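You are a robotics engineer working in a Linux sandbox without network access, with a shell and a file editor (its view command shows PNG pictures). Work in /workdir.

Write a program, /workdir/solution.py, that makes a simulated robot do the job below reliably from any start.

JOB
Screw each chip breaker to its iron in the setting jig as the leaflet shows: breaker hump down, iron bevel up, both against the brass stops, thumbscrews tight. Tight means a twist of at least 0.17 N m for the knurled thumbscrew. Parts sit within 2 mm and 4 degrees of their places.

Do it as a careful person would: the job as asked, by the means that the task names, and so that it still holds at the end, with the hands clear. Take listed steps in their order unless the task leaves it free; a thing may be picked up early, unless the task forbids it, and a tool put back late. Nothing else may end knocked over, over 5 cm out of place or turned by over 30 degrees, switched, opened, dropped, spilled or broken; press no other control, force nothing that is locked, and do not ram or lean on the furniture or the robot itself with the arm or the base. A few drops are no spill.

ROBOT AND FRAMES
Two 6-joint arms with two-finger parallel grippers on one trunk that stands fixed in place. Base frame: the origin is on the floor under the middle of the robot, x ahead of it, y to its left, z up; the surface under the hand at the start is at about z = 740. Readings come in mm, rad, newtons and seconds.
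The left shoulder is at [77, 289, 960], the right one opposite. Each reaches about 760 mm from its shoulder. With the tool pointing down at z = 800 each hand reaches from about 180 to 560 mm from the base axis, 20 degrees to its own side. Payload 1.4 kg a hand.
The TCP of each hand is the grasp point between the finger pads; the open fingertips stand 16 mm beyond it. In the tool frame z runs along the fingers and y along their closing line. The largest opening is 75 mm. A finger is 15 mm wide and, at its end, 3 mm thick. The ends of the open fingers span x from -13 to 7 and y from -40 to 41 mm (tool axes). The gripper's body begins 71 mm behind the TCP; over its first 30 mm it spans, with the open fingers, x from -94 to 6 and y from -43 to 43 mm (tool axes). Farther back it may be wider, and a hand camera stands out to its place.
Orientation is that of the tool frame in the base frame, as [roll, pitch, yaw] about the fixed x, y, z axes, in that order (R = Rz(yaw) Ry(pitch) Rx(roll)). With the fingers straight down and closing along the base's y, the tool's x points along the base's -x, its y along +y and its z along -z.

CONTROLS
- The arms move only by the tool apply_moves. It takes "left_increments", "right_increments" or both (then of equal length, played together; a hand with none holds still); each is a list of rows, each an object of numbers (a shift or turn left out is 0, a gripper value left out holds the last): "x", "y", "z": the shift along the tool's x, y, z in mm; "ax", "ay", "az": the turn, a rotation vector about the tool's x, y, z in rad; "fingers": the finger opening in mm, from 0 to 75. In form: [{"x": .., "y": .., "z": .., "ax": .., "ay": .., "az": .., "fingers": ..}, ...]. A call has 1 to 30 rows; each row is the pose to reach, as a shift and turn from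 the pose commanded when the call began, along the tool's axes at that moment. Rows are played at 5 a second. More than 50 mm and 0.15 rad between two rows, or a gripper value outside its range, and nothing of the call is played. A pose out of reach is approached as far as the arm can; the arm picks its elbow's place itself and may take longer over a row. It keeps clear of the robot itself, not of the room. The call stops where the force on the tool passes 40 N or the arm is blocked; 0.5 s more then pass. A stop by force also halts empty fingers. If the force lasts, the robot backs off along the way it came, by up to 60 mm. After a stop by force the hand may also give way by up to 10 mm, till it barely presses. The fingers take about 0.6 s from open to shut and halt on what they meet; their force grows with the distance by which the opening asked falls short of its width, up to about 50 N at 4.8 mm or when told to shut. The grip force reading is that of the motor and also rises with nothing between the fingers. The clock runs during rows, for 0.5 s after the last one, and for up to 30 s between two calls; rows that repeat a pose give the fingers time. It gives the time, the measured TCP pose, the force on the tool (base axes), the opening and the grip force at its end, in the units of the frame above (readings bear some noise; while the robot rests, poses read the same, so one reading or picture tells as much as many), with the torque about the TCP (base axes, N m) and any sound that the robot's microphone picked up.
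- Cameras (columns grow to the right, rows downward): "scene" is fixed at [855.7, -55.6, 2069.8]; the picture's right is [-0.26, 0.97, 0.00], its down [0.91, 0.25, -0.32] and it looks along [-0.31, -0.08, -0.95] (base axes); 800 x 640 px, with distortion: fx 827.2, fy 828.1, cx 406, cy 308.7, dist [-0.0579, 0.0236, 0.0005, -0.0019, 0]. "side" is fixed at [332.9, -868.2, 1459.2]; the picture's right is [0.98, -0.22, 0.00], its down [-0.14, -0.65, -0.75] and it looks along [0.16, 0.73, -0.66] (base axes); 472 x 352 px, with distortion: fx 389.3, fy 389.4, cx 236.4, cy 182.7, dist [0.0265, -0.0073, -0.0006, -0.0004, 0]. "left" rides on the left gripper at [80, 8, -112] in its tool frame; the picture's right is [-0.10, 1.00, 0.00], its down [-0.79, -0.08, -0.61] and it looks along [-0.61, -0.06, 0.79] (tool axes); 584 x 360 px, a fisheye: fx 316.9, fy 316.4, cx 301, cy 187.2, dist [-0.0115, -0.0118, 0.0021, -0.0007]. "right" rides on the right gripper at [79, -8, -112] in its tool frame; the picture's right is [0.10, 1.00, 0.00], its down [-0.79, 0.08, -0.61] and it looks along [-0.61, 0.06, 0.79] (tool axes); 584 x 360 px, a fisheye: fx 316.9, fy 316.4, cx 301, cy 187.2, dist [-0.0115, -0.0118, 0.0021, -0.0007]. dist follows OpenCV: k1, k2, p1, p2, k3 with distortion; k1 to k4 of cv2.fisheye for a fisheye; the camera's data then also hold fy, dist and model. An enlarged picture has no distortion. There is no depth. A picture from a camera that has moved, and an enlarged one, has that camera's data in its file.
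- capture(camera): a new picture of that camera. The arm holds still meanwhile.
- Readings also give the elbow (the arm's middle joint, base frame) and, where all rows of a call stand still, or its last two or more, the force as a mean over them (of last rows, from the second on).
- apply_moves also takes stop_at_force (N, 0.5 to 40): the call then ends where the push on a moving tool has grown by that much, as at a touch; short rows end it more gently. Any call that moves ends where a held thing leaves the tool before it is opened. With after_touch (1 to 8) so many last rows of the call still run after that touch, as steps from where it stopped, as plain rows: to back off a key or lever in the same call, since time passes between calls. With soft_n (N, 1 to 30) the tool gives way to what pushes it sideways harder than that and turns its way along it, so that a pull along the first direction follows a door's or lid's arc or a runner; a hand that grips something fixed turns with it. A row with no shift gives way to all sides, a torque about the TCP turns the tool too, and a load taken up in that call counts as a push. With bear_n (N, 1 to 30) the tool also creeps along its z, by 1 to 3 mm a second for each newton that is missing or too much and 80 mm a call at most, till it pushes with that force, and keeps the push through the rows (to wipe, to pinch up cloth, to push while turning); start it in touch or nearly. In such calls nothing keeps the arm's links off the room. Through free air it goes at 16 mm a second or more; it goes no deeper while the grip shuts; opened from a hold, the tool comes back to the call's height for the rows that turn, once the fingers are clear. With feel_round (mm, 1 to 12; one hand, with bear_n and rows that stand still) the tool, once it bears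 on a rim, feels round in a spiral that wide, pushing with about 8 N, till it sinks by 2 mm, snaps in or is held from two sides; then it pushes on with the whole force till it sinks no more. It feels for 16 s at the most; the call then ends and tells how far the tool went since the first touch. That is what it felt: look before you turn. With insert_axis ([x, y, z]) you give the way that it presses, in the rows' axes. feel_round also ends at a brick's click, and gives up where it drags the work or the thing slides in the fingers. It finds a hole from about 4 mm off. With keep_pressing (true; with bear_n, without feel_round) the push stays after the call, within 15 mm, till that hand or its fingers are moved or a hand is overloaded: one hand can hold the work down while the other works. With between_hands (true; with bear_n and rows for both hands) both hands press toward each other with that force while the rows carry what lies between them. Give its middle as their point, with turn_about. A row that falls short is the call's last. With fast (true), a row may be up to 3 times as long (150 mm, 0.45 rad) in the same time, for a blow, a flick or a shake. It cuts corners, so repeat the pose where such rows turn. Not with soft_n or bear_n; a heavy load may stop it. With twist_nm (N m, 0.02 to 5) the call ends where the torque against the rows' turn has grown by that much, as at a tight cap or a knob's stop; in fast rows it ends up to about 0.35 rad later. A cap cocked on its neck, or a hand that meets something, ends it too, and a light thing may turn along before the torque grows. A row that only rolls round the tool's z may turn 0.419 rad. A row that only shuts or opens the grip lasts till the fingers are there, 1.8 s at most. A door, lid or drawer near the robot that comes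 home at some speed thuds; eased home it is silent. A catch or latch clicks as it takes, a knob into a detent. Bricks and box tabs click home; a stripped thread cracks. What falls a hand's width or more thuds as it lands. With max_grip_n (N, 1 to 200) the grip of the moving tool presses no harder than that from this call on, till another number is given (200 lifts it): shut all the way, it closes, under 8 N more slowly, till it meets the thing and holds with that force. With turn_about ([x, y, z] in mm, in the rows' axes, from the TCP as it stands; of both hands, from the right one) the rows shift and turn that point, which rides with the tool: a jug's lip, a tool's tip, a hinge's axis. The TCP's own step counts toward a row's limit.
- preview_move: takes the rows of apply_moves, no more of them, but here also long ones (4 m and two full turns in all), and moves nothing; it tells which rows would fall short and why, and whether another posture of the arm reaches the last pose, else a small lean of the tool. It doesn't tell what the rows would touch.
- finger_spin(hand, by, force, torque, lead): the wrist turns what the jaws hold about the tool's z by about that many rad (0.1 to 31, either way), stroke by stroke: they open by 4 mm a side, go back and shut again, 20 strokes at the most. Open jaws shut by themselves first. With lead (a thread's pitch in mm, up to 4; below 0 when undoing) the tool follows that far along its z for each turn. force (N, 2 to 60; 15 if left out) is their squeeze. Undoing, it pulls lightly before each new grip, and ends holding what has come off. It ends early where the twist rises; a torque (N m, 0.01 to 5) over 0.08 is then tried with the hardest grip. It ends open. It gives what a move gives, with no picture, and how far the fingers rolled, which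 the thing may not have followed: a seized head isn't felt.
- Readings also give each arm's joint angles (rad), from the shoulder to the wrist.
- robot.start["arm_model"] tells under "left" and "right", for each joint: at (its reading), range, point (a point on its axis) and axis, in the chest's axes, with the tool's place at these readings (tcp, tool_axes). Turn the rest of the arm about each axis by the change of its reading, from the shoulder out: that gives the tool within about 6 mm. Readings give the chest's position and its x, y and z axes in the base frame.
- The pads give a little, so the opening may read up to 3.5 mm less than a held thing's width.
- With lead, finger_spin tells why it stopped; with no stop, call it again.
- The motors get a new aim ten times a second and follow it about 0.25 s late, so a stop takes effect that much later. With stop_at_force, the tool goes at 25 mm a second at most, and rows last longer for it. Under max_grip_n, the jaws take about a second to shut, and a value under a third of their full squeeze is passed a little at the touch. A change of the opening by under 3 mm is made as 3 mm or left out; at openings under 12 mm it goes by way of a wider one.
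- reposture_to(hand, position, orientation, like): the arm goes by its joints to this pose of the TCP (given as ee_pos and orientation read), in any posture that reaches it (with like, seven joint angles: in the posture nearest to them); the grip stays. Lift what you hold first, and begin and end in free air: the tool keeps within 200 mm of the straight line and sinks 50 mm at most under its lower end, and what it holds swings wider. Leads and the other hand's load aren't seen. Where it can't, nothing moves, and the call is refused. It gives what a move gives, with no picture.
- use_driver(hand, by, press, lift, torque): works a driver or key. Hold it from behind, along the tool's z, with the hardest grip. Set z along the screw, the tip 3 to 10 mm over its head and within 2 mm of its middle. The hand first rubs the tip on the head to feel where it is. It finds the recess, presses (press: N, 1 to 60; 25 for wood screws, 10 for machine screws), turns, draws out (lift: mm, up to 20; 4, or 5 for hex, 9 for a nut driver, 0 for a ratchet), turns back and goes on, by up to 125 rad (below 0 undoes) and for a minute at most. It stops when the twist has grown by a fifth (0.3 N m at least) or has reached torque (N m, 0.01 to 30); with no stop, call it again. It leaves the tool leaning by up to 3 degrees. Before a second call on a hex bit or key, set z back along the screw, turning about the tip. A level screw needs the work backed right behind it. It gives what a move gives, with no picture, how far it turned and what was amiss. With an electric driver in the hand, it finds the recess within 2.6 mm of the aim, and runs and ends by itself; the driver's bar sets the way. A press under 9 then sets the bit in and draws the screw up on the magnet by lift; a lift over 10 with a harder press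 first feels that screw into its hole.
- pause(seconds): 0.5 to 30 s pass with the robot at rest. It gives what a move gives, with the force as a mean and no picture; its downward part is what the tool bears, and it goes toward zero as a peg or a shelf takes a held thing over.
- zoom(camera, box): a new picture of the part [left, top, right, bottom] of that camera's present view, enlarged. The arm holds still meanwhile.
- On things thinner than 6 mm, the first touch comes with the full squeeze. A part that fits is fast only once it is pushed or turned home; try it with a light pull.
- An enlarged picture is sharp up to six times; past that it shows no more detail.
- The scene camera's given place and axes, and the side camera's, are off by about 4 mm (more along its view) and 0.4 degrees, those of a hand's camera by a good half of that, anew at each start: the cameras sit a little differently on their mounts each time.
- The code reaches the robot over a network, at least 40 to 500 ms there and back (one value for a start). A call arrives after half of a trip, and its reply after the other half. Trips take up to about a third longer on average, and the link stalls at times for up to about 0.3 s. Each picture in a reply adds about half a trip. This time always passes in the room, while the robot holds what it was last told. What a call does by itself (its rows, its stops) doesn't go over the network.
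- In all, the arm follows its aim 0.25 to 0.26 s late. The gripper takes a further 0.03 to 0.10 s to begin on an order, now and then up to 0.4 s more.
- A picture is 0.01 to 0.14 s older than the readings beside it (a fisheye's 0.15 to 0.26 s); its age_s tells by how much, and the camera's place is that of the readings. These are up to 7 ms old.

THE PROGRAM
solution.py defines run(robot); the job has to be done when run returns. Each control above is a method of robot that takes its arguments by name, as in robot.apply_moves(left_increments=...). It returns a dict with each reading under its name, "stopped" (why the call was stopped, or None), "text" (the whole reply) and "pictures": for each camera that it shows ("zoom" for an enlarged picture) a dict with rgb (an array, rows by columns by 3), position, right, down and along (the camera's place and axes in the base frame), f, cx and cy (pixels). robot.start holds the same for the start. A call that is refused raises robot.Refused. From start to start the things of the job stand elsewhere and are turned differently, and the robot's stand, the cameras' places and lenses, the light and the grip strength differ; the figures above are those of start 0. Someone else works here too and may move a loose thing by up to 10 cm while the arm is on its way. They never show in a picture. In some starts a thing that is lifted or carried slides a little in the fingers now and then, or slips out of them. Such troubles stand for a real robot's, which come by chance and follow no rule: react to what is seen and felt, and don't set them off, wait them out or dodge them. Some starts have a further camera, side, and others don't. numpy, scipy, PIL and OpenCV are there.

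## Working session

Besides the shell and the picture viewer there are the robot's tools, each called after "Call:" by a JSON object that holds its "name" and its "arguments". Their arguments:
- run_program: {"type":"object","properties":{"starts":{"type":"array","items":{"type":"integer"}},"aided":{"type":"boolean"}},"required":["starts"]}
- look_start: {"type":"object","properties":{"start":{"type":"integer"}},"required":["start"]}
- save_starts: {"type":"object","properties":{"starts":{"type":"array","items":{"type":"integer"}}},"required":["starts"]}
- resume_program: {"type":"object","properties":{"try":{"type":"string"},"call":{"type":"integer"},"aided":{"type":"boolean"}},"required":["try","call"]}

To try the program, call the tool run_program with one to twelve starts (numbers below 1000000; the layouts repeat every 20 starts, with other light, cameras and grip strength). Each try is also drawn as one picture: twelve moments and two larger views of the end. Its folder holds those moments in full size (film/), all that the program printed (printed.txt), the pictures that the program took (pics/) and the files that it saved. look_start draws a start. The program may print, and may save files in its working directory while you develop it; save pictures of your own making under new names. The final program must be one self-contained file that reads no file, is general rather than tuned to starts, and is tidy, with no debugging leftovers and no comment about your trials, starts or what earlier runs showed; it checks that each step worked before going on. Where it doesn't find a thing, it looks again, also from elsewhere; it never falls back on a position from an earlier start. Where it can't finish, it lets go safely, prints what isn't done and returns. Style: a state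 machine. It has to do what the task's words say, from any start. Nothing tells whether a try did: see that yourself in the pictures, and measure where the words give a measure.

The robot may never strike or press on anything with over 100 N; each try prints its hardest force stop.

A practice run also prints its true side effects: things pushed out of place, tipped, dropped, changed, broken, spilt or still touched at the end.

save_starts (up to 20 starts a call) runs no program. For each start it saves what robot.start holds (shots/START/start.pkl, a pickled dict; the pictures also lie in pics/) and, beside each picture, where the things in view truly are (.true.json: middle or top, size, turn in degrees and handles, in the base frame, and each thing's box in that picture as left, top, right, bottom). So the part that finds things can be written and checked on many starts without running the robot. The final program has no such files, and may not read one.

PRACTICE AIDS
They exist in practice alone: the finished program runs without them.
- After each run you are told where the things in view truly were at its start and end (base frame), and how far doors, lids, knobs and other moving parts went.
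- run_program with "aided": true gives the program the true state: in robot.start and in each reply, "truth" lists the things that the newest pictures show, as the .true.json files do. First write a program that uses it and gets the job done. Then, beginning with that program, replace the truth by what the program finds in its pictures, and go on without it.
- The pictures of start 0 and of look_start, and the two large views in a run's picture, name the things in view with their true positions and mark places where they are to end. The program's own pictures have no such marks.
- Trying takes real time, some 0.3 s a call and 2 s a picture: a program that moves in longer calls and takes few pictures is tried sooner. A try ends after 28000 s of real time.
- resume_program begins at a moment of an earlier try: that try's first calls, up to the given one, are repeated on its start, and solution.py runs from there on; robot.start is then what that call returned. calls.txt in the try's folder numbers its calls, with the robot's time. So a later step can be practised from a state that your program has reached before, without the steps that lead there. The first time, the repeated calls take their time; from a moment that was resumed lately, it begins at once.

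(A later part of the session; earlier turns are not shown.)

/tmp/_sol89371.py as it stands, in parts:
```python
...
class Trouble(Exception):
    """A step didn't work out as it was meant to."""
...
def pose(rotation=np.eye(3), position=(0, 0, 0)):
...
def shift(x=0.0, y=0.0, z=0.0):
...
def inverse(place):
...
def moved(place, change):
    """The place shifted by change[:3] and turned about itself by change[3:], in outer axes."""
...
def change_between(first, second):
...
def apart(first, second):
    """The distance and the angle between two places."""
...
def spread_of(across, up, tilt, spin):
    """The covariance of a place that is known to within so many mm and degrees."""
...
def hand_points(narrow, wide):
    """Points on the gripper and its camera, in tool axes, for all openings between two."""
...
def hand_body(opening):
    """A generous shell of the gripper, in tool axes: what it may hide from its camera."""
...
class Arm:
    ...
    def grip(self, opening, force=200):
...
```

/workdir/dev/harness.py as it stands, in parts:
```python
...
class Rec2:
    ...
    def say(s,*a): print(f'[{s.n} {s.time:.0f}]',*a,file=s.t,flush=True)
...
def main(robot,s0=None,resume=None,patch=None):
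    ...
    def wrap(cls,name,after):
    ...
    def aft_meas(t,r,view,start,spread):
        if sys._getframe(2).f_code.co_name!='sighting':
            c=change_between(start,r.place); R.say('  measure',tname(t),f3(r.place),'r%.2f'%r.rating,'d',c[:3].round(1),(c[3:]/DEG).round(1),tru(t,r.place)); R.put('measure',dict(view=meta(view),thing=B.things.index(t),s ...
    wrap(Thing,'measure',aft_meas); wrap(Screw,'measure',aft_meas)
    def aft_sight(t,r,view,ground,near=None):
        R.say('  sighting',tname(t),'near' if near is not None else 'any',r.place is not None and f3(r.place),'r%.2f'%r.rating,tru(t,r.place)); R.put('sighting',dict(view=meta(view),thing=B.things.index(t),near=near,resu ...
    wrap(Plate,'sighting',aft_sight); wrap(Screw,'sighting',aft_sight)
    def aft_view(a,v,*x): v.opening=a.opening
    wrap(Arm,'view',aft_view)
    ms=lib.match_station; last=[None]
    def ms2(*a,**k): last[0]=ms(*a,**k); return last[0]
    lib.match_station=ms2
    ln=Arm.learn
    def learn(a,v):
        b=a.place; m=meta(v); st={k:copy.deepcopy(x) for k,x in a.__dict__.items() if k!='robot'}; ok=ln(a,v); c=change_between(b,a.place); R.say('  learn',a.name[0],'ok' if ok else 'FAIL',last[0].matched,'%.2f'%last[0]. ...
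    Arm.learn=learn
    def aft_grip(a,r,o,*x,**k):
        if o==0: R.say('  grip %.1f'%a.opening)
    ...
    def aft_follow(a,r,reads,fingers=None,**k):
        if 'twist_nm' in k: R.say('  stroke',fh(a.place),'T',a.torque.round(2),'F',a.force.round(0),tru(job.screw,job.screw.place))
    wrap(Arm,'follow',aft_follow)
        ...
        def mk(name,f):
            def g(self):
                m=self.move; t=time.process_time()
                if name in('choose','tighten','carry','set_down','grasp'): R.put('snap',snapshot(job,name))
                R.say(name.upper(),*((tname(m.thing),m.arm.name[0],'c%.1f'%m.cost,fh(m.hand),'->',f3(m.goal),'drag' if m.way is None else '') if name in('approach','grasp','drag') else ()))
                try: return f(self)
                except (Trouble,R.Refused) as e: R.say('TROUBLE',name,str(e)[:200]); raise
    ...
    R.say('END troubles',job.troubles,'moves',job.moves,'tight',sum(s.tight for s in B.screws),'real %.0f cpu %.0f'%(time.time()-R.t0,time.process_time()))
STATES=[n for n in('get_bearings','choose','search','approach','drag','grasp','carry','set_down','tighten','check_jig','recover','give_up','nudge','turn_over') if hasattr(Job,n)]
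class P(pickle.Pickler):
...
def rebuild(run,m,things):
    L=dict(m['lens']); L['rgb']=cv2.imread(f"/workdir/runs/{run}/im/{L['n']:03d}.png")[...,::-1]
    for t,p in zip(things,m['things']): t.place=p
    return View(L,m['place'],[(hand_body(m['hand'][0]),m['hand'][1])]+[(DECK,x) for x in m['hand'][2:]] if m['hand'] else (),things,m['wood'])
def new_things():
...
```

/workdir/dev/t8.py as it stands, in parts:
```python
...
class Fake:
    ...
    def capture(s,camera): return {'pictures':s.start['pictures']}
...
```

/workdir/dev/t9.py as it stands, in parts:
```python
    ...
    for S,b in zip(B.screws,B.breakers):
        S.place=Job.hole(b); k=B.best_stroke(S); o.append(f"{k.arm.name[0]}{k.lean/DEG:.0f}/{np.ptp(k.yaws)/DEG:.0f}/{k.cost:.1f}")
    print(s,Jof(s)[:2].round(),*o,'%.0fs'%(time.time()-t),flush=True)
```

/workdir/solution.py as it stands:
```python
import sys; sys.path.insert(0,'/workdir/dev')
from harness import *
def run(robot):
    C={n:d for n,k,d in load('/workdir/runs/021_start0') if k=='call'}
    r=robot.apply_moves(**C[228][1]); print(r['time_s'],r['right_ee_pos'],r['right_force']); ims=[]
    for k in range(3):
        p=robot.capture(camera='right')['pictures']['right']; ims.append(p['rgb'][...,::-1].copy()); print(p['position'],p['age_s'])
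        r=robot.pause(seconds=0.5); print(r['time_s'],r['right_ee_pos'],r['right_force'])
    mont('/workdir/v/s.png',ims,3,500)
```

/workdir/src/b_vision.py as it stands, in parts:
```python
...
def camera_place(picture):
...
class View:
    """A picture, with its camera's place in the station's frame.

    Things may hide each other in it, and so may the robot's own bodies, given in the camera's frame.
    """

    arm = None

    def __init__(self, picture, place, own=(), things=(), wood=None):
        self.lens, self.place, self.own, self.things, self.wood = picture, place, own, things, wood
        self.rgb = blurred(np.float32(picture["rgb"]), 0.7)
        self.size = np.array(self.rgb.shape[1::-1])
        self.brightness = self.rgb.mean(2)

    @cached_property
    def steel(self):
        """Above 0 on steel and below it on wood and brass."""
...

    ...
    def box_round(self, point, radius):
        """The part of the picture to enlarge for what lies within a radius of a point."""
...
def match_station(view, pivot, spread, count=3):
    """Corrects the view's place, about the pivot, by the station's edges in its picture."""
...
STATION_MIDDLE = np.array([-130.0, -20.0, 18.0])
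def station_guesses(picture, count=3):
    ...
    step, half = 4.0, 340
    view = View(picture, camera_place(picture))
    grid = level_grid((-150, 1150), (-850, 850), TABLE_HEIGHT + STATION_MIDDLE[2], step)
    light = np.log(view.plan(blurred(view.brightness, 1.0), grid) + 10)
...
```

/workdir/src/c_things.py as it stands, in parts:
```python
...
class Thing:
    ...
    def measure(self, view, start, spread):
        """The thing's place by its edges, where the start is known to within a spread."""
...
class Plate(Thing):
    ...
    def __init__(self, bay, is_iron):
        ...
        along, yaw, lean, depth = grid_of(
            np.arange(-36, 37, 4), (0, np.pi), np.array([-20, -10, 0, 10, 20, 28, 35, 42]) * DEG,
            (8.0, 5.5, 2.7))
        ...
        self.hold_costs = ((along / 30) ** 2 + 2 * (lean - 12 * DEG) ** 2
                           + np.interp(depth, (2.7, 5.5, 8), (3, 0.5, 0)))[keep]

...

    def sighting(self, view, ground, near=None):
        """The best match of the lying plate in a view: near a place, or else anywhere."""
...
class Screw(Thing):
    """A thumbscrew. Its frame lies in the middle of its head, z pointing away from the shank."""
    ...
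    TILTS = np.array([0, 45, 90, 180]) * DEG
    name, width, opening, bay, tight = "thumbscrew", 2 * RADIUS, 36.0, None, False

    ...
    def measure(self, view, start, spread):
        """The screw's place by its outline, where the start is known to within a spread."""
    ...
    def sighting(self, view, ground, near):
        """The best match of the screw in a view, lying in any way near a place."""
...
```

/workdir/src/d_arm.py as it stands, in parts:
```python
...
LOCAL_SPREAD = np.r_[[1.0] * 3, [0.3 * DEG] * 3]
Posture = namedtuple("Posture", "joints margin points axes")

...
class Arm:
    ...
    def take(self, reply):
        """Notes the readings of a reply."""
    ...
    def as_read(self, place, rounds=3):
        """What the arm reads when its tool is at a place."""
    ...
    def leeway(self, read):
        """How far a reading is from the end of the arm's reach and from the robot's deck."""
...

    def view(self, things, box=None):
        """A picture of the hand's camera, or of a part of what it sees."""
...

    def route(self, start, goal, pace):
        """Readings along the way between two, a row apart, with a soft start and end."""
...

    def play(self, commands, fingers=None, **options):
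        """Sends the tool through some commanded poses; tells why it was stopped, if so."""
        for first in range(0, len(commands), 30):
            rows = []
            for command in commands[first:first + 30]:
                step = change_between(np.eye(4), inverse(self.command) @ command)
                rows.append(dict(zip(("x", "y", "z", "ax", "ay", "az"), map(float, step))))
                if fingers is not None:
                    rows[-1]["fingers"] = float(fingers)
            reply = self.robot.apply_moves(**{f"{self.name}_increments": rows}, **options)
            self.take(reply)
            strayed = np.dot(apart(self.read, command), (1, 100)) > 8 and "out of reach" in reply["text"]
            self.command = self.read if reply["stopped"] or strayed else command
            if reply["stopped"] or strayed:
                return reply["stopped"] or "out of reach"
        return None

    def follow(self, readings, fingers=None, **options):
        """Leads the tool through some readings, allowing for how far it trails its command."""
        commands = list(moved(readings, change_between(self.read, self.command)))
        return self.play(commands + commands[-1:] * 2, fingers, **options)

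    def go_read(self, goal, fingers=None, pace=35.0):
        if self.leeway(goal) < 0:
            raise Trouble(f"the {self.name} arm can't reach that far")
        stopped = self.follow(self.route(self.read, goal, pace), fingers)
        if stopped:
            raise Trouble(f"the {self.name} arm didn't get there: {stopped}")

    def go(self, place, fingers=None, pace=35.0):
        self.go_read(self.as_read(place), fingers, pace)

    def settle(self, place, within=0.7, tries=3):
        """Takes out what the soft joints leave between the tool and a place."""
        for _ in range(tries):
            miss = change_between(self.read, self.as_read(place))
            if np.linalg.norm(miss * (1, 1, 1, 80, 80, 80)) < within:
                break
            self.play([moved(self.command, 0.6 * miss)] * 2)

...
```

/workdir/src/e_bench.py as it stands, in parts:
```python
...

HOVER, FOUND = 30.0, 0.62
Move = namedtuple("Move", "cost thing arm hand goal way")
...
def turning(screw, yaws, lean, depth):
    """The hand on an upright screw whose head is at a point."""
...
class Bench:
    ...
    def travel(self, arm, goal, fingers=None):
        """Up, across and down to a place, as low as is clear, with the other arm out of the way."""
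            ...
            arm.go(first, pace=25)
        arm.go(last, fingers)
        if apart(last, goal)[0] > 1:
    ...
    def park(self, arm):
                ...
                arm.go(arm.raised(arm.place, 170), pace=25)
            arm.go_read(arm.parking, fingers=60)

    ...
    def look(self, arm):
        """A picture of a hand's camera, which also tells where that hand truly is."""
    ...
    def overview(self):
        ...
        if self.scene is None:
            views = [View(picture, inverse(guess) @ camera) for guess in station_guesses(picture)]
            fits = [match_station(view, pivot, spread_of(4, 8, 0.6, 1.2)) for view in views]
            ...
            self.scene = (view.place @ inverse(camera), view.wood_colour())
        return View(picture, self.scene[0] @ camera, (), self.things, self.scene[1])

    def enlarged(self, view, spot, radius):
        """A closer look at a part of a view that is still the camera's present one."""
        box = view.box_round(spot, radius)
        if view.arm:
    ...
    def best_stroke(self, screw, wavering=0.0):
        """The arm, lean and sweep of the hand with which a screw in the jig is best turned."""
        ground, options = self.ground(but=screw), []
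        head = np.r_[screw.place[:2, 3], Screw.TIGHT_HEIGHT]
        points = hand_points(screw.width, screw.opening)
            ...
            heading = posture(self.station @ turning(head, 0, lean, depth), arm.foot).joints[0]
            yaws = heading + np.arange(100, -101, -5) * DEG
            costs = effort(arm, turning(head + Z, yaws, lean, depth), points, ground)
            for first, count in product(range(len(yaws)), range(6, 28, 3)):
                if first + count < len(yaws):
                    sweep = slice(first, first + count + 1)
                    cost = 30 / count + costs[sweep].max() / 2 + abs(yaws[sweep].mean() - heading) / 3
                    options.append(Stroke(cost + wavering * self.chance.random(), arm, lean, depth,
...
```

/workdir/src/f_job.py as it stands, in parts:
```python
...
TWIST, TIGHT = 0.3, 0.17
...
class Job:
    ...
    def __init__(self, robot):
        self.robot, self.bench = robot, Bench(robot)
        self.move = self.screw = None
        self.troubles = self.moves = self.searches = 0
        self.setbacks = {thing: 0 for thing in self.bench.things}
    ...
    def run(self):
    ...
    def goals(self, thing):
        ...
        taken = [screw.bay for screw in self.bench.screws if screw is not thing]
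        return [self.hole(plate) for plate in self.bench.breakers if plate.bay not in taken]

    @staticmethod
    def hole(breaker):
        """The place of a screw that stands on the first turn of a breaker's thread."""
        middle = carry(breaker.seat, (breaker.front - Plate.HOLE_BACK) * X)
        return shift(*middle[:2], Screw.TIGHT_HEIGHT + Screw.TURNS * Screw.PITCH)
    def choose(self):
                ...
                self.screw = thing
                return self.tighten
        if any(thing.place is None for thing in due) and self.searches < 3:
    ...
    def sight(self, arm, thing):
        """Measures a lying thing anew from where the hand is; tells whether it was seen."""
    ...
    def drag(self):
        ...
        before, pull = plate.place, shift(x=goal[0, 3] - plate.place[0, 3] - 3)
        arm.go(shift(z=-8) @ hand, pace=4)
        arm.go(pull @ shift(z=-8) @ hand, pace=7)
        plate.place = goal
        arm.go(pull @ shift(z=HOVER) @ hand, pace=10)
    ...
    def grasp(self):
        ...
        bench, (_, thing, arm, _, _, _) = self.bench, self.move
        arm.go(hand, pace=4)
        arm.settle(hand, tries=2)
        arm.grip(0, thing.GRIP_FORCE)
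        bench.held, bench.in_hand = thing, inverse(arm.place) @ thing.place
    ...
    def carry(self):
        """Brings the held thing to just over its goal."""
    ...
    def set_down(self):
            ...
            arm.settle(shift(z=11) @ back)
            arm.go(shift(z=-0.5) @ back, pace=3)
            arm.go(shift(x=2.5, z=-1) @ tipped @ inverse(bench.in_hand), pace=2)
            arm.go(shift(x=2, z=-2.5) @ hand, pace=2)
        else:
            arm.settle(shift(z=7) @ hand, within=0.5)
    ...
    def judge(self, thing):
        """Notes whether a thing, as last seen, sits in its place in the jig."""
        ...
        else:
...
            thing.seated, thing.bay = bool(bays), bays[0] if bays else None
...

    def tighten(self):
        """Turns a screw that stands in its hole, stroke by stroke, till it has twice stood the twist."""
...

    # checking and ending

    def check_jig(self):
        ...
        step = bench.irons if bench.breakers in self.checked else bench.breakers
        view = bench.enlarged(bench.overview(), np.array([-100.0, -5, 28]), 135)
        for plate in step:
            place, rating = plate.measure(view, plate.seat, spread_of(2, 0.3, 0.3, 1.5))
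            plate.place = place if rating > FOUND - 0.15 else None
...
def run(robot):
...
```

View /workdir/v/s.png

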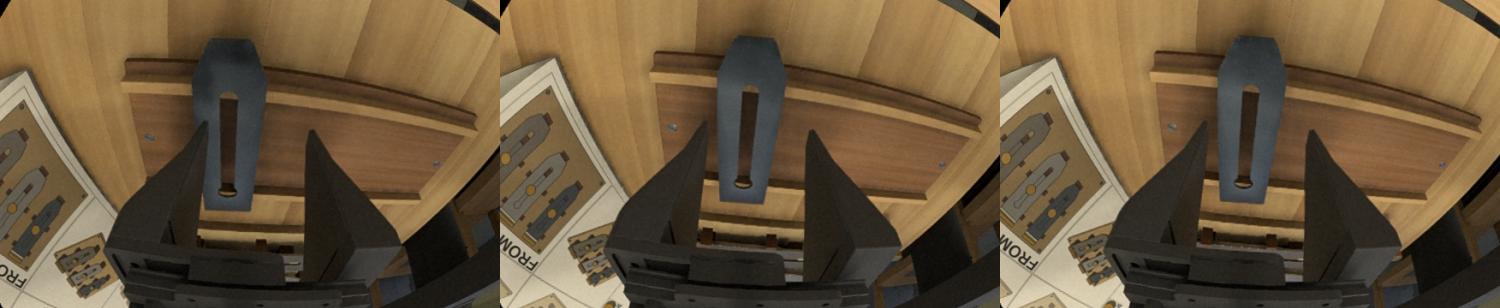

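```bash
cd /workdir; python3 - <<'E'
s=open('src/d_arm.py').read()
a=s.index('    def view(self, things'); b=s.index('    def route(')
s=s[:a]+'''    def view(self, things):
        """A picture of the hand's camera, taken once the arm has come to rest."""
        self.take(self.robot.pause(seconds=0.5))
        picture = self.robot.capture(camera=self.name)["pictures"][self.name]
        own = [(hand_body(self.opening), inverse(self.mount)), (DECK, inverse(self.read @ self.mount))]
        return View(picture, self.name, self.place @ self.mount, own, things, self.wood)

'''+s[b:]
a=s.index('    def play('); b=s.index('    def settle(')
s=s[:a]+'''    def play(self, commands, fingers=None, **options):
        """Sends the tool through some commanded poses; tells why it was stopped, if so."""
        steps = []
        for last, command in zip([self.command] + commands, commands):
            change = change_between(last, command)
            count = int(max(np.divide(apart(last, command), (48, 0.148)))) + 1
            steps += [moved(last, change * (index + 1) / count) for index in range(count)]
        for first in range(0, len(steps), 30):
            some = np.array(steps[first:first + 30])
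            rows = [dict(zip(("x", "y", "z", "ax", "ay", "az"), row))
                    for row in change_between(np.eye(4), inverse(self.command) @ some).tolist()]
            if fingers is not None:
                rows[0]["fingers"] = float(fingers)
            reply = self.robot.apply_moves(**{f"{self.name}_increments": rows}, **options)
            self.take(reply)
            strayed = np.dot(apart(self.read, some[-1]), (1, 100)) > 8 and "out of reach" in reply["text"]
            self.command = self.read if reply["stopped"] or strayed else some[-1]
            if reply["stopped"] or strayed:
                return reply["stopped"] or "out of reach"
        return None

    def follow(self, readings, fingers=None, **options):
        """Leads the tool through some readings, allowing for how far it trails its command."""
        trail = change_between(self.read, self.command).clip(*TRAIL_RANGE)
        commands = list(moved(readings, trail))
        return self.play(commands + commands[-1:], fingers, **options)

    def go_read(self, goals, fingers=None, pace=35.0):
        if self.leeway(np.array(goals)).min() < 0:
            raise Trouble(f"the {self.name} arm can't reach that far")
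        routes = [self.route(start, goal, pace) for start, goal in zip([self.read] + goals, goals)]
        stopped = self.follow(np.concatenate(routes), fingers)
        if stopped:
            raise Trouble(f"the {self.name} arm didn't get there: {stopped}")

    def go(self, *places, fingers=None, pace=35.0):
        self.go_read([self.as_read(place) for place in places], fingers, pace)

'''+s[b:]
s=s.replace('Posture = namedtuple','TRAIL_RANGE = np.array([(-4, -4, -2, -0.04, -0.04, -0.04), (4, 4, 14, 0.04, 0.04, 0.04)])\nPosture = namedtuple')
open('src/d_arm.py','w').write(s)

s=open('src/b_vision.py').read()
s=s.replace('''    arm = None

    def __init__(self, picture, place, own=(), things=(), wood=None):
        self.lens, self.place, self.own, self.things, self.wood = picture, place, own, things, wood
''','''    def __init__(self, picture, camera, place, own=(), things=(), wood=None):
        self.lens, self.camera, self.place = picture, camera, place
        self.own, self.things, self.wood = own, things, wood
''')
s=s.replace("view = View(picture, camera_place(picture))",'view = View(picture, "scene", camera_place(picture))')
open('src/b_vision.py','w').write(s)

s=open('src/e_bench.py').read()
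a=s.index('        box = view.box_round(spot, radius)'); b=s.index('    def sighting(')
s=s[:a]+'''        picture = self.robot.zoom(camera=view.camera, box=view.box_round(spot, radius))["pictures"]["zoom"]
        swing = pose(camera_place(view.lens)[:3, :3].T @ camera_place(picture)[:3, :3])
        own = [(body, inverse(swing) @ place) for body, place in view.own]
        return View(picture, view.camera, view.place @ swing, own, self.things, view.wood)

'''+s[b:]
s=s.replace("View(picture, inverse(guess) @ camera)",'View(picture, "scene", inverse(guess) @ camera)').replace("View(picture, self.scene[0] @ camera, ()",'View(picture, "scene", self.scene[0] @ camera, ()')
s=s.replace("arm.go(last, fingers)","arm.go(last, fingers=fingers)").replace("arm.go_read(arm.parking, fingers=60)","arm.go_read([arm.parking], fingers=60)")
open('src/e_bench.py','w').write(s)

s=open('src/f_job.py').read()
s=s.replace('''np.array([-100.0, -5, 28]), 135)
''','''np.array([-100.0, -5, 28]), 135)
        match_station(view, pose(position=STATION_MIDDLE), spread_of(1, 1, 0.05, 0.2), 0)
''')
s=s.replace('''        arm.go(shift(z=-8) @ hand, pace=4)
        arm.go(pull @ shift(z=-8) @ hand, pace=7)
''','''        arm.go(shift(z=-10) @ hand, pull @ shift(z=-11) @ hand, pace=6)
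''')
s=s.replace('''            arm.go(shift(z=-0.5) @ back, pace=3)
            arm.go(shift(x=2.5, z=-1) @ tipped @ inverse(bench.in_hand), pace=2)
            arm.go(shift(x=2, z=-2.5) @ hand, pace=2)
''','''            arm.go(shift(z=-1) @ back, shift(x=3.5, z=-2) @ tipped @ inverse(bench.in_hand),
                   shift(x=3.5, z=-4) @ hand, pace=2)
''')
s=s.replace('''        arm.go(hand, pace=4)
        arm.settle(hand, tries=2)
''','''        if carry(hand, hand_points(thing.width, thing.width))[:, 2].min() < 1.5:
            arm.go(shift(z=-3) @ hand, pace=4)
        else:
            arm.go(hand, pace=4)
            arm.settle(hand, tries=2)
''')
open('src/f_job.py','w').write(s)

s=open('src/c_things.py').read()
s=s.replace("(2.7, 5.5, 8), (3, 0.5, 0)","(2.7, 5.5, 8), (7, 0.5, 0)").replace("np.arange(-36, 37, 4)","np.arange(-44, 45, 4)")
open('src/c_things.py','w').write(s)

s=open('dev/harness.py').read()
s=s.replace("return View(L,m['place'],","return View(L,'x',m['place'],")
s=s.replace("    wrap(Arm,'view',aft_view)","    wrap(Arm,'view',aft_view)\n    wrap(Bench,'enlarged',lambda b,v,v0,*x: setattr(v,'opening',getattr(v0,'opening',36)))")
open('dev/harness.py','w').write(s)
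E
grep -n "arm.go(.*, [a-z0-9]*)" src/*.py | grep -v pace; dev/lg 021_start0 340 480 'learn . ok\|CHOOSE$\|PRINT\|RECOVER\|grip' | head -50 | cut -c1-140
```

```text
[341 732]   measure screw (-76.5 1.4 43.8 y-89.8 t1.2@11) r0.79 d [-0.2 -0.4 -0.2] [-0.3  1.2  0.3] true(-76 1 42 y266 t0 top50)
[341 732] SET_DOWN
[349 744]   sighting screw near (-74.9 2.1 38.7 y-4.6 t0.3@135) r0.82 true(-75 0 34 y265 t0 top43)
[349 744] TIGHTEN
[358 768]   stroke (-75 1 49 yaw46 lean12 cant-1) T [-0.01  0.05  0.06] F [4. 2. 0.] true(-76 0 34 y191 t1 top43)
[365 784]   stroke (-75 1 50 yaw46 lean12 cant-0) T [-0.03  0.14  0.02] F [1. 1. 1.] true(-75 0 34 y117 t0 top43)
[366 786] TROUBLE tighten row 1 steps farther than a row can; nothing moved
[368 791] TIGHTEN
[376 808]   stroke (-78 -0 50 yaw46 lean20 cant0) T [-0.05  0.02  0.08] F [ 4.  2. -0.] true(-75 0 34 y42 t0 top43)
[377 810] TROUBLE tighten row 1 steps farther than a row can; nothing moved
[379 814] TIGHTEN
[387 832]   stroke (-76 -0 50 yaw45 lean12 cant-0) T [-0.02 -0.02 -0.01] F [-5. -2.  1.] true(-75 0 34 y328 t0 top42)
[394 848]   stroke (-75 1 50 yaw46 lean12 cant-0) T [-0.13  0.2   0.04] F [6. 2. 1.] true(-75 0 34 y254 t0 top42)
[400 863]   stroke (-75 0 50 yaw46 lean12 cant0) T [-0.13 -0.03  0.04] F [4. 1. 0.] true(-75 0 33 y180 t0 top42)
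[407 879]   stroke (-76 0 50 yaw45 lean12 cant-0) T [-0.06  0.08  0.06] F [6. 2. 1.] true(-75 0 33 y106 t0 top42)
[413 894]   stroke (-75 0 49 yaw46 lean12 cant-0) T [-0.13  0.16  0.06] F [7. 3. 0.] true(-75 0 33 y31 t0 top41)
[414 896] TROUBLE tighten row 1 steps farther than a row can; nothing moved
[416 900] TIGHTEN
[424 918]   stroke (-75 0 50 yaw45 lean12 cant-0) T [-0.03  0.01  0.08] F [-5. -2.  0.] true(-75 0 33 y317 t0 top41)
[430 932]   stroke (-75 2 50 yaw45 lean12 cant-0) T [-0.03  0.21  0.04] F [6. 2. 3.] true(-75 0 32 y242 t0 top41)
[431 934] TROUBLE tighten row 1 steps farther than a row can; nothing moved
[433 939] TIGHTEN
[440 955]   stroke (-76 1 50 yaw45 lean12 cant-0) T [0.04 0.22 0.05] F [4. 1. 2.] true(-75 0 32 y168 t0 top41)
[446 969]   stroke (-76 2 49 yaw45 lean12 cant-0) T [0.04 0.11 0.04] F [6. 2. 1.] true(-75 0 32 y94 t0 top41)
[452 984]   stroke (-75 0 49 yaw45 lean12 cant-0) T [-0.02  0.05  0.09] F [ 2.  1. -1.] true(-75 0 32 y19 t1 top41)
[459 1000]   stroke (-76 1 51 yaw45 lean12 cant-0) T [0.06 0.2  0.05] F [5. 2. 4.] true(-75 0 31 y304 t0 top40)
[464 1014] STOPPED stopped in row 14 (right hand): the torque grew by the amount asked; the commanded pose is
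[464 1014]   stroke (-75 1 49 yaw59 lean12 cant-0) T [ 0.03  0.15 -0.01] F [5. 2. 0.] true(-75 0 31 y244 t0 top40)
[470 1026] STOPPED stopped in row 3 (right hand): the torque grew by the amount asked; the commanded pose is 
[470 1026]   stroke (-74 -2 49 yaw116 lean12 cant0) T [-0.06 -0.06 -0.13] F [-7. -1. -0.] true(-75 0 31 y240 t0 top40)
[474 1030]   sighting screw near (-72.8 -1.9 38.0 y-3.7 t0.8@128) r0.78 true(-75 0 31 y240 t0 top40)
[474 1030] APPROACH screw r c0.0 (-241 8 24 yaw-3 lean7 cant1) -> (-75.4 -88.0 38.0 y0.0 t0.0@0) 
[479 1041]   sighting screw near (-241.3 7.1 12.5 y-5.3 t0.8@-160) r0.83 true(-241 7 9 y146 t0 top17)
[479 1041] GRASP screw r c0.0 (-242 7 24 yaw-3 lean8 cant0) -> (-75.4 -88.0 38.0 y0.0 t0.0@0) 
```

```bash
cd /workdir; python3 - <<'E'
s=open('src/f_job.py').read()
a=s.index('    def tighten(self):'); b=s.index('    # checking and ending')
s=s[:a]+'''    def reach_screw(self):
        """Brings the open fingers round the head of a screw that stands in its hole."""
        bench, screw = self.bench, self.screw
        self.stroke = bench.best_stroke(screw, min(self.setbacks[screw], 2) / 2)
        if np.isinf(self.stroke.cost):
            raise Trouble("no hand has room to turn the thumbscrew")
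        arm, self.strokes, self.stops = self.stroke.arm, 0, 0
        self.move = Move(0, screw, arm, None, None, None)
        start = self.stroke_places()[0]
        bench.travel(arm, shift(z=HOVER - 10) @ start, screw.opening)
        if not self.sight_in_hole(arm, screw):
            raise Trouble("the thumbscrew doesn't stand in its hole")
        arm.go(shift(z=8) @ start, pace=5)
        bench.look(arm)
        arm.go(start, pace=4)
        return self.turn_screw

    def stroke_places(self):
        _, _, lean, depth, yaws = self.stroke
        sunk = min(self.screw.turns + 0.5, Screw.TURNS) * Screw.PITCH
        return turning(self.hole(self.screw.bay)[:3, 3] - sunk * Z, yaws, lean, depth)

    def turn_screw(self):
        """One stroke. The screw is tight once it is run down and has twice stood the twist."""
        screw, arm, hands = self.screw, self.stroke.arm, self.stroke_places()
        if self.strokes % 5 == 0:
            self.bench.look(arm)
        arm.settle(hands[0], within=1.0, tries=2)
        arm.grip(0)
        if abs(arm.opening - screw.width) > 3:
            raise Trouble("the thumbscrew isn't between the fingers")
        before = arm.read
        stopped = arm.follow(arm.as_read(hands[1:]), twist_nm=TWIST) or ""
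        swept = apart(before, arm.read)[1]
        arm.grip(screw.opening)
        screw.turns += swept / (2 * np.pi)
        self.strokes += 1
        self.stops = 0 if "torque" not in stopped else self.stops + 1 if swept < 15 * DEG else 1
        if self.stops >= 2 or screw.turns > Screw.TURNS + 1.5 or stopped and not self.stops:
            return self.leave_screw
        arm.follow(arm.as_read(hands[:int(swept / STROKE_STEP) + 1][::-1]))
        return self.turn_screw

    def leave_screw(self):
        screw, arm = self.screw, self.stroke.arm
        arm.go(shift(z=HOVER - 10) @ arm.place, pace=7)
        if not self.sight_in_hole(arm, screw):
            raise Trouble("the thumbscrew is gone from its hole")
        if self.stops < 2:
            screw.turns = min(screw.turns, Screw.TURNS - 1)
            raise Trouble("the thumbscrew doesn't come tight")
        if screw.turns < Screw.TURNS - 0.5 and self.setbacks[screw] < 3:
            raise Trouble("the thumbscrew stops too soon")
        screw.tight = True
        return self.choose

    def sight_in_hole(self, arm, screw):
        """Tells whether a screw stands in its hole; if not, sees where else it has got to."""
        start = shift(z=-min(screw.turns, Screw.TURNS) * Screw.PITCH) @ self.hole(screw.bay)
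        view = self.bench.enlarged(self.bench.look(arm), start[:3, 3], 30)
        place, rating = screw.measure(view, start, spread_of(1.5, 1, 3, 1))
        screw.place = place
        if rating > FOUND + 0.1 or self.sight(arm, screw):
            self.judge(screw)
        else:
            screw.seated, screw.bay = False, None
        screw.turns *= screw.seated
        return screw.seated

'''+s[b:]
s=s.replace("return self.tighten","return self.reach_screw")
s=s.replace("self.move = self.screw = None\n        self.troubles = self.moves = self.searches = 0","self.move = self.screw = self.stroke = None\n        self.troubles = self.moves = self.searches = self.strokes = self.stops = 0")
s=s.replace('''        return [self.hole(plate) for plate in self.bench.breakers if plate.bay not in taken]

    @staticmethod
    def hole(breaker):
        """The place of a screw that stands on the first turn of a breaker's thread."""
''','''        return [self.hole(bay) for bay in BAYS if bay not in taken]

    def hole(self, bay):
        """The place of a screw that stands on the first turn of the thread in a bay's breaker."""
        breaker = self.bench.breakers[BAYS.index(bay)]
''')
s=s.replace('''            bays = [plate.bay for plate in self.bench.breakers if thing.place[2, 2] > np.cos(12 * DEG)
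                    and np.linalg.norm((self.hole(plate) - thing.place)[:3, 3] * (1, 1, 0.5)) < 3.5]''','''            bays = [bay for bay in BAYS if thing.place[2, 2] > np.cos(12 * DEG)
                    and np.linalg.norm((self.hole(bay) - thing.place)[:3, 3] * (1, 1, 0.4)) < 3.5]''')
open('src/f_job.py','w').write(s)
s=open('src/c_things.py').read()
s=s.replace('''name, width, opening, bay, tight = "thumbscrew", 2 * RADIUS, 36.0, None, False''','''name, width, opening = "thumbscrew", 2 * RADIUS, 35.0
    bay, turns, tight = None, 0.0, False''')
open('src/c_things.py','w').write(s)
s=open('src/e_bench.py').read()
s=s.replace("HOVER, FOUND = 30.0, 0.62","HOVER, FOUND, STROKE_STEP = 30.0, 0.62, 6 * DEG")
s=s.replace("yaws = heading + np.arange(100, -101, -5) * DEG","yaws = heading + np.arange(18, -19, -1) * STROKE_STEP").replace("range(6, 28, 3)","range(5, 25, 2)").replace("cost = 30 / count","cost = 25 / count")
s=s.replace("        head = np.r_[screw.place[:2, 3], Screw.TIGHT_HEIGHT]","        head = np.r_[screw.place[:2, 3], Screw.TIGHT_HEIGHT]")
open('src/e_bench.py','w').write(s)
s=open('dev/harness.py').read()
s=s.replace("'set_down','tighten',","'set_down','reach_screw','turn_screw','leave_screw',").replace("if name in('choose','tighten','carry','set_down','grasp')","if name in('choose','reach_screw','carry','set_down','grasp')")
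s=s.replace("                R.say(name.upper(),*(","                if name!='turn_screw': R.say(name.upper(),*(")
s=s.replace("R.say('  stroke',fh","R.say('  stroke %.2f'%job.screw.turns,fh")
open('dev/harness.py','w').write(s)
open('solution.py','w').write("import sys; sys.path.insert(0,'/workdir/dev')\nfrom harness import main\ndef run(robot): main(robot)\n")
E
sed -i "s/w\[0\]=='TIGHTEN'/w[0]=='REACH_SCREW'/" dev/sm; sed -i 's/Job.hole(b)/shift(-75.4,b.bay.y,38)/' dev/t9.py; cd dev; python3 t9.py 0 4 7 17
```

```text
0 [ 625. -130.] w:0.4r n:1.9lD(-190,240)>0.5r m:2.3lD(-220,240)>0.1r m:4.7r(-150,80)>1.6r w:1.4r n:6.7rD(-85,-270)>5.3r(-240,-280)>2.3r r33/54/4.2 r12/66/3.3 r12/78/2.6 17s
4 [ 675. -180.] w:0.5r n:2.5lD(-205,240)>0.9r m:3.1lD(-205,240)>0.5r m:4.9r(-240,-280)>1.8r w:3.0rD(-145,-270)>1.9r n:7.3rD(-145,-270)>5.3r(-195,-235)>2.3r r33/42/4.8 r33/30/5.7 r27/42/4.9 18s
7 [625.  20.] w:3.5l(-270,-70)>0.5r n:0.2l m:2.1lD(-85,240)>0.7l m:3.6r w:1.5r n:7.4rD(-70,-270)>6.0r(-270,-40)>2.2l l27/54/3.9 l33/54/4.1 r33/54/3.4 19s
17 [675. -30.] w:4.3l(-150,80)>1.1r n:3.3lD(-145,240)>2.1l m:6.6lD(-145,240)>4.8l(-150,80)>1.6r m:3.8r w:1.7r n:8.5rD(-115,-270)>6.8r(-240,-235)>3.7r l38/42/5.0 r43/30/5.8 r43/42/4.5 20s
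```

Call:
{"name": "run_program", "arguments": {"starts": [3,0], "aided": true}}

```text
start 3: the program ran to its end; ended at 1724 s after 910 calls; force stops 0; side effects: none; picture: runs/023_start3/film.png
truly, at the start (base frame, mm): narrow chip breaker middle [360.0, 160.0, 756.0], turned -90.0 degrees; narrow plane iron middle [450.0, -350.0, 757.0], turned -90.0 degrees; medium chip breaker middle [450.0, 160.0, 756.0], turned -90.0 degrees; medium plane iron middle [270.0, -350.0, 757.0], turned -90.0 degrees; wide chip breaker middle [270.0, 160.0, 756.0], turned -90.0 degrees; wide plane iron middle [359.0, -349.0, 757.0], turned -91.0 degrees; knurled thumbscrew middle [212.0, 70.0, 749.0], turned 26.0 degrees; knurled thumbscrew middle [246.0, -97.0, 748.0], turned -14.0 degrees; knurled thumbscrew middle [240.0, -223.0, 749.0], turned 4.0 degrees; knurled handle bolt middle [460.0, 365.0, 812.0], turned -90.0 degrees; plane knob middle [360.0, 370.0, 774.0], turned -90.0 degrees; plane handle middle [360.0, 456.0, 805.0], turned -90.0 degrees; plane frog middle [245.0, 432.0, 752.0], turned -90.0 degrees; chip breaker leaflet middle [654.0, -131.0, 873.0], turned -107.0 degrees
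truly, at the end (base frame, mm): narrow chip breaker middle [416.0, 0.0, 764.0], turned -179.0 degrees; narrow plane iron middle [396.0, 0.0, 768.0], turned 180.0 degrees; medium chip breaker middle [416.0, -80.0, 764.0], turned -179.0 degrees; medium plane iron middle [390.0, -80.0, 768.0], turned 180.0 degrees; wide chip breaker middle [416.0, -168.0, 764.0], turned -180.0 degrees; wide plane iron middle [386.0, -168.0, 768.0], turned -179.0 degrees; knurled thumbscrew middle [400.0, -80.0, 771.0], turned -125.0 degrees; knurled thumbscrew middle [400.0, -168.0, 771.0], turned 5.0 degrees; knurled thumbscrew middle [400.0, 0.0, 771.0], turned -97.0 degrees; plane handle middle [360.0, 456.0, 805.0], turned -90.0 degrees; plane frog middle [245.0, 432.0, 752.0], turned -90.0 degrees; plane knob middle [360.0, 370.0, 774.0], turned -90.0 degrees; steel knob ring middle [235.0, 560.0, 744.0], turned -90.0 degrees; knurled handle bolt middle [460.0, 365.0, 812.0], turned -90.0 degrees; grey plane body middle [360.0, 690.0, 776.0], turned -90.0 degrees; end rail middle [430.0, -695.0, 749.0], turned 1.0 degrees
troubles 1 moves 15 seated 6 tight 3 t 1723

start 0: the program ran to its end; ended at 2577 s after 1384 calls; force stops 0; side effects: none; picture: runs/023_start0/film.png
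truly, at the start (base frame, mm): narrow chip breaker middle [510.0, 110.0, 756.0], turned -90.0 degrees; narrow plane iron middle [600.0, -400.0, 757.0], turned -90.0 degrees; medium chip breaker middle [600.0, 110.0, 756.0], turned -90.0 degrees; medium plane iron middle [423.0, -404.0, 757.0], turned -93.0 degrees; wide chip breaker middle [420.0, 110.0, 756.0], turned -90.0 degrees; wide plane iron middle [510.0, -400.0, 757.0], turned -90.0 degrees; knurled thumbscrew middle [319.0, -194.0, 749.0], turned 173.0 degrees; knurled thumbscrew middle [384.0, -123.0, 749.0], turned -34.0 degrees; knurled thumbscrew middle [399.0, -283.0, 749.0], turned -156.0 degrees; plane knob middle [510.0, 320.0, 774.0], turned -90.0 degrees; plane frog middle [395.0, 382.0, 752.0], turned -90.0 degrees; knurled handle bolt middle [610.0, 315.0, 812.0], turned -90.0 degrees; plane handle middle [510.0, 406.0, 805.0], turned -90.0 degrees
truly, at the end (base frame, mm): narrow chip breaker middle [549.0, -60.0, 771.0], turned 106.0 degrees; narrow plane iron middle [543.0, -40.0, 780.0], turned 106.0 degrees; medium chip breaker middle [566.0, -130.0, 766.0], turned -180.0 degrees; medium plane iron middle [541.0, -130.0, 770.0], turned -180.0 degrees; wide chip breaker middle [566.0, -218.0, 764.0], turned -179.0 degrees; wide plane iron middle [536.0, -218.0, 768.0], turned -180.0 degrees; knurled thumbscrew middle [550.0, -131.0, 774.0], turned 75.0 degrees; knurled thumbscrew middle [550.0, -218.0, 771.0], turned -123.0 degrees; knurled thumbscrew middle [545.0, -46.0, 783.0], turned 93.0 degrees; plane frog middle [395.0, 382.0, 752.0], turned -90.0 degrees; steel knob ring middle [385.0, 510.0, 744.0], turned -90.0 degrees; plane handle middle [510.0, 406.0, 805.0], turned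 -90.0 degrees; plane knob middle [510.0, 320.0, 774.0], turned -90.0 degrees; knurled handle bolt middle [610.0, 315.0, 812.0], turned -90.0 degrees; grey plane body middle [510.0, 640.0, 776.0], turned -90.0 degrees
troubles 23 moves 71 seated 6 tight 2 t 2577
```

```bash
cd /workdir; dev/sm 023; grep -v 'learn . ok\|CHOOSE$\|PRINT\|RECOVER\|grip' runs/023_start0/log.txt | awk '/REACH_SCREW/{c++} c>=1' | grep -v stroke | head -50 | cut -c1-140
```

```text
023_start0 30:wBr 67:nBr 105:DmBl 122:mBr 160:wIr 197:mIr 227:mIr 330:nIr 363:nIr 400:Sr 435:T 548:Sr 582:T 695:Sr 730:T [750 turn_screw the thumbscrew isn't between the fingers] 752:T [760 reach_screw the thumbscrew doesn't stand in its hole] 762:search 774:Sr 809:T <823 stopped in row 6 (right hand): t> [828 leave_screw the thumbscrew is gone from its hole] 834:Sr 869:T [879 reach_screw the thumbscrew doesn't stand in its hole] 934:Sr 978:Sr 1012:T [1033 turn_screw the thumbscrew isn't between the fingers] 1035:T [1042 reach_screw the thumbscrew doesn't stand in its hole] 1048:Sr 1097:Sr 1146:Sr 1181:T 1183:T 1185:T 1199:Sr 1238:T ... <1380 stopped in row 6 (right hand): t> END troubles 23 moves 71 tight 2 real 1854 cpu 208 t=2577 learnfail 8
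023_start3 45:wBr 82:nBr 120:mBl 158:mIr 187:mIr 219:wIr 257:nIr 289:nIr 328:Sl [333 grasp the thumbscrew has moved] 335:search 348:Sr 381:T 546:Sr 582:T 717:Sr 755:Sr 790:T END troubles 1 moves 15 tight 3 real 1283 cpu 71 t=1723 learnfail 3
[435 913] REACH_SCREW
[442 929]   measure screw (-75.6 -0.4 38.2 y-0.1 t0.8@47) r0.80 d [-0.2 -0.4  0.2] [-0.6  0.6 -0.1] true(-75 0 34 y283 t0 top43)
[529 1133] STOPPED stopped in row 5 (right hand): the torque grew by the amount asked; the commanded pose is 
[537 1145] STOPPED stopped in row 3 (right hand): the torque grew by the amount asked; the commanded pose is 
[538 1147] LEAVE_SCREW
[542 1151]   measure screw (-76.0 -0.5 34.9 y-0.0 t1.2@-0) r0.81 d [-0.6 -0.5 -0.1] [-0.   1.2 -0. ] true(-75 0 31 y255 t0 top40)
[542 1151] APPROACH screw r c0.0 (-240 8 23 yaw1 lean-0 cant0) -> (-75.4 -88.0 38.0 y0.0 t0.0@0) 
[548 1162]   sighting screw near (-241.0 7.4 12.7 y-18.3 t1.8@-126) r0.83 true(-241 7 9 y146 t0 top17)
[548 1162] GRASP screw r c0.0 (-240 7 24 yaw1 lean1 cant1) -> (-75.4 -88.0 38.0 y0.0 t0.0@0) 
[552 1167]   sighting screw near (-241.0 7.2 12.5 y-17.2 t1.9@140) r0.83 true(-241 7 9 y146 t0 top17)
[562 1182]   measure screw (-240.9 9.0 35.4 y-16.4 t1.1@174) r0.85 d [ 0.6  1.5 -0.5] [0.6 0.1 0.5] true(-241 9 32 y146 t0 top41)
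[562 1182] CARRY
[568 1192]   measure screw (-79.3 -87.0 59.4 y-80.3 t1.1@-11) r0.81 d [-0.1  0.3  0.3] [ 0.6  0.7 -0.2] true(-80 -87 56 y82 t1 top65)
[573 1198]   measure screw (-75.5 -88.0 45.9 y-79.7 t0.5@24) r0.76 d [-0.4  0.3  0.5] [-0.6  0.3  0.4] true(-76 -88 42 y82 t1 top51)
[573 1198] SET_DOWN
[582 1212]   sighting screw near (-75.4 -87.8 38.8 y-79.1 t0.2@93) r0.79 true(-75 -88 34 y82 t0 top43)
[582 1212] REACH_SCREW
[589 1226]   measure screw (-75.5 -88.5 38.1 y-0.0 t0.6@-88) r0.82 d [-0.1 -0.5  0.1] [ 0.6  0.  -0. ] true(-75 -88 34 y82 t0 top43)
[675 1428] STOPPED stopped in row 5 (right hand): the torque grew by the amount asked; the commanded pose is 
[683 1440] STOPPED stopped in row 3 (right hand): the torque grew by the amount asked; the commanded pose is 
[684 1442] LEAVE_SCREW
[688 1446]   measure screw (-75.5 -88.3 35.0 y-0.2 t1.0@-142) r0.81 d [-0.1 -0.3  0. ] [ 0.6 -0.8 -0.2] true(-75 -88 31 y57 t0 top40)
[688 1446] APPROACH screw r c0.1 (-226 -148 23 yaw-90 lean22 cant-1) -> (-75.4 80.0 38.0 y0.0 t0.0@0) 
[695 1461]   sighting screw near (-226.0 -152.4 12.9 y20.4 t1.2@-74) r0.87 true(-226 -153 9 y24 t0 top17)
[695 1461] GRASP screw r c0.1 (-226 -149 24 yaw-90 lean21 cant-0) -> (-75.4 80.0 38.0 y0.0 t0.0@0) 
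[699 1466]   sighting screw near (-225.7 -153.1 12.6 y20.1 t1.2@31) r0.86 true(-226 -153 9 y24 t0 top17)
[708 1479]   measure screw (-224.6 -151.9 35.0 y19.7 t0.8@29) r0.88 d [ 1.3  1.2 -1.7] [ 0.1 -0.4 -0.2] true(-224 -153 30 y22 t1 top39)
[708 1479] CARRY
[714 1490]   measure screw (-74.6 80.4 60.5 y100.1 t0.9@22) r0.81 d [ 1.3 -0.2 -1.2] [-0.2  1.2  0.2] true(-75 80 57 y102 t1 top66)
[721 1498]   measure screw (-73.9 80.1 45.1 y100.0 t1.0@-168) r0.85 d [ 0.4 -0.3 -0.2] [-0.  -0.8 -0. ] true(-75 80 42 y102 t1 top51)
[721 1498] SET_DOWN
[730 1512]   sighting screw near (-76.0 80.6 39.0 y105.1 t1.0@109) r0.88 true(-75 80 34 y102 t0 top43)
[730 1512] REACH_SCREW
[736 1523]   measure screw (-75.4 80.2 38.2 y0.2 t1.6@-154) r0.88 d [0.  0.2 0.2] [ 0.7 -1.5  0.2] true(-75 80 34 y102 t0 top43)
[750 1548] TROUBLE turn_screw the thumbscrew isn't between the fingers
[752 1552] REACH_SCREW
[756 1555]   measure screw (-76.7 82.0 39.7 y-0.1 t5.5@103) r0.30 d [-1.3  2.   1.9] [-5.4 -1.2 -0.2] true(-74 104 41 y70 t13 top52)
[759 1558]   sighting screw near (-75.0 101.9 41.5 y74.1 t36.9@85) r0.60 true(-74 104 41 y70 t13 top52)
[760 1558]   sighting screw near (-91.9 180.3 12.3 y-8.5 t0.6@-140) r0.57 true(-74 104 41 y70 t13 top52)
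[760 1558] TROUBLE reach_screw the thumbscrew doesn't stand in its hole
[762 1564] SEARCH
[766 1573]   sighting screw near (-76.6 105.3 33.6 y13.4 t8.1@90) r0.81 true(-74 104 41 y70 t13 top52)
[766 1573] APPROACH screw r c1.5 (-81 106 46 yaw14 lean20 cant-8) -> (-75.4 80.0 38.0 y0.0 t0.0@0) 
[770 1582]   sighting screw near (-70.2 105.6 40.7 y27.1 t11.7@84) r0.83 true(-74 104 41 y70 t13 top52)
[770 1582] APPROACH screw r c0.7 (-73 104 51 yaw48 lean20 cant-7) -> (-75.4 80.0 38.0 y0.0 t0.0@0) 
[774 1588]   sighting screw near (-71.6 108.2 39.9 y15.2 t10.0@75) r0.81 true(-74 104 41 y70 t13 top52)
[774 1588] GRASP screw r c1.2 (-74 107 51 yaw46 lean21 cant-5) -> (-75.4 80.0 38.0 y0.0 t0.0@0) 
[778 1592]   sighting screw near (-71.5 108.2 40.6 y7.2 t9.9@88) r0.74 true(-74 104 41 y70 t13 top52)
[789 1609]   measure screw (-76.8 105.2 59.3 y6.5 t10.9@72) r0.74 d [-1.9  0.5  0.2] [ 0.   1.7 -0.7] true(-79 102 58 y70 t14 top69)
[789 1609] CARRY
```

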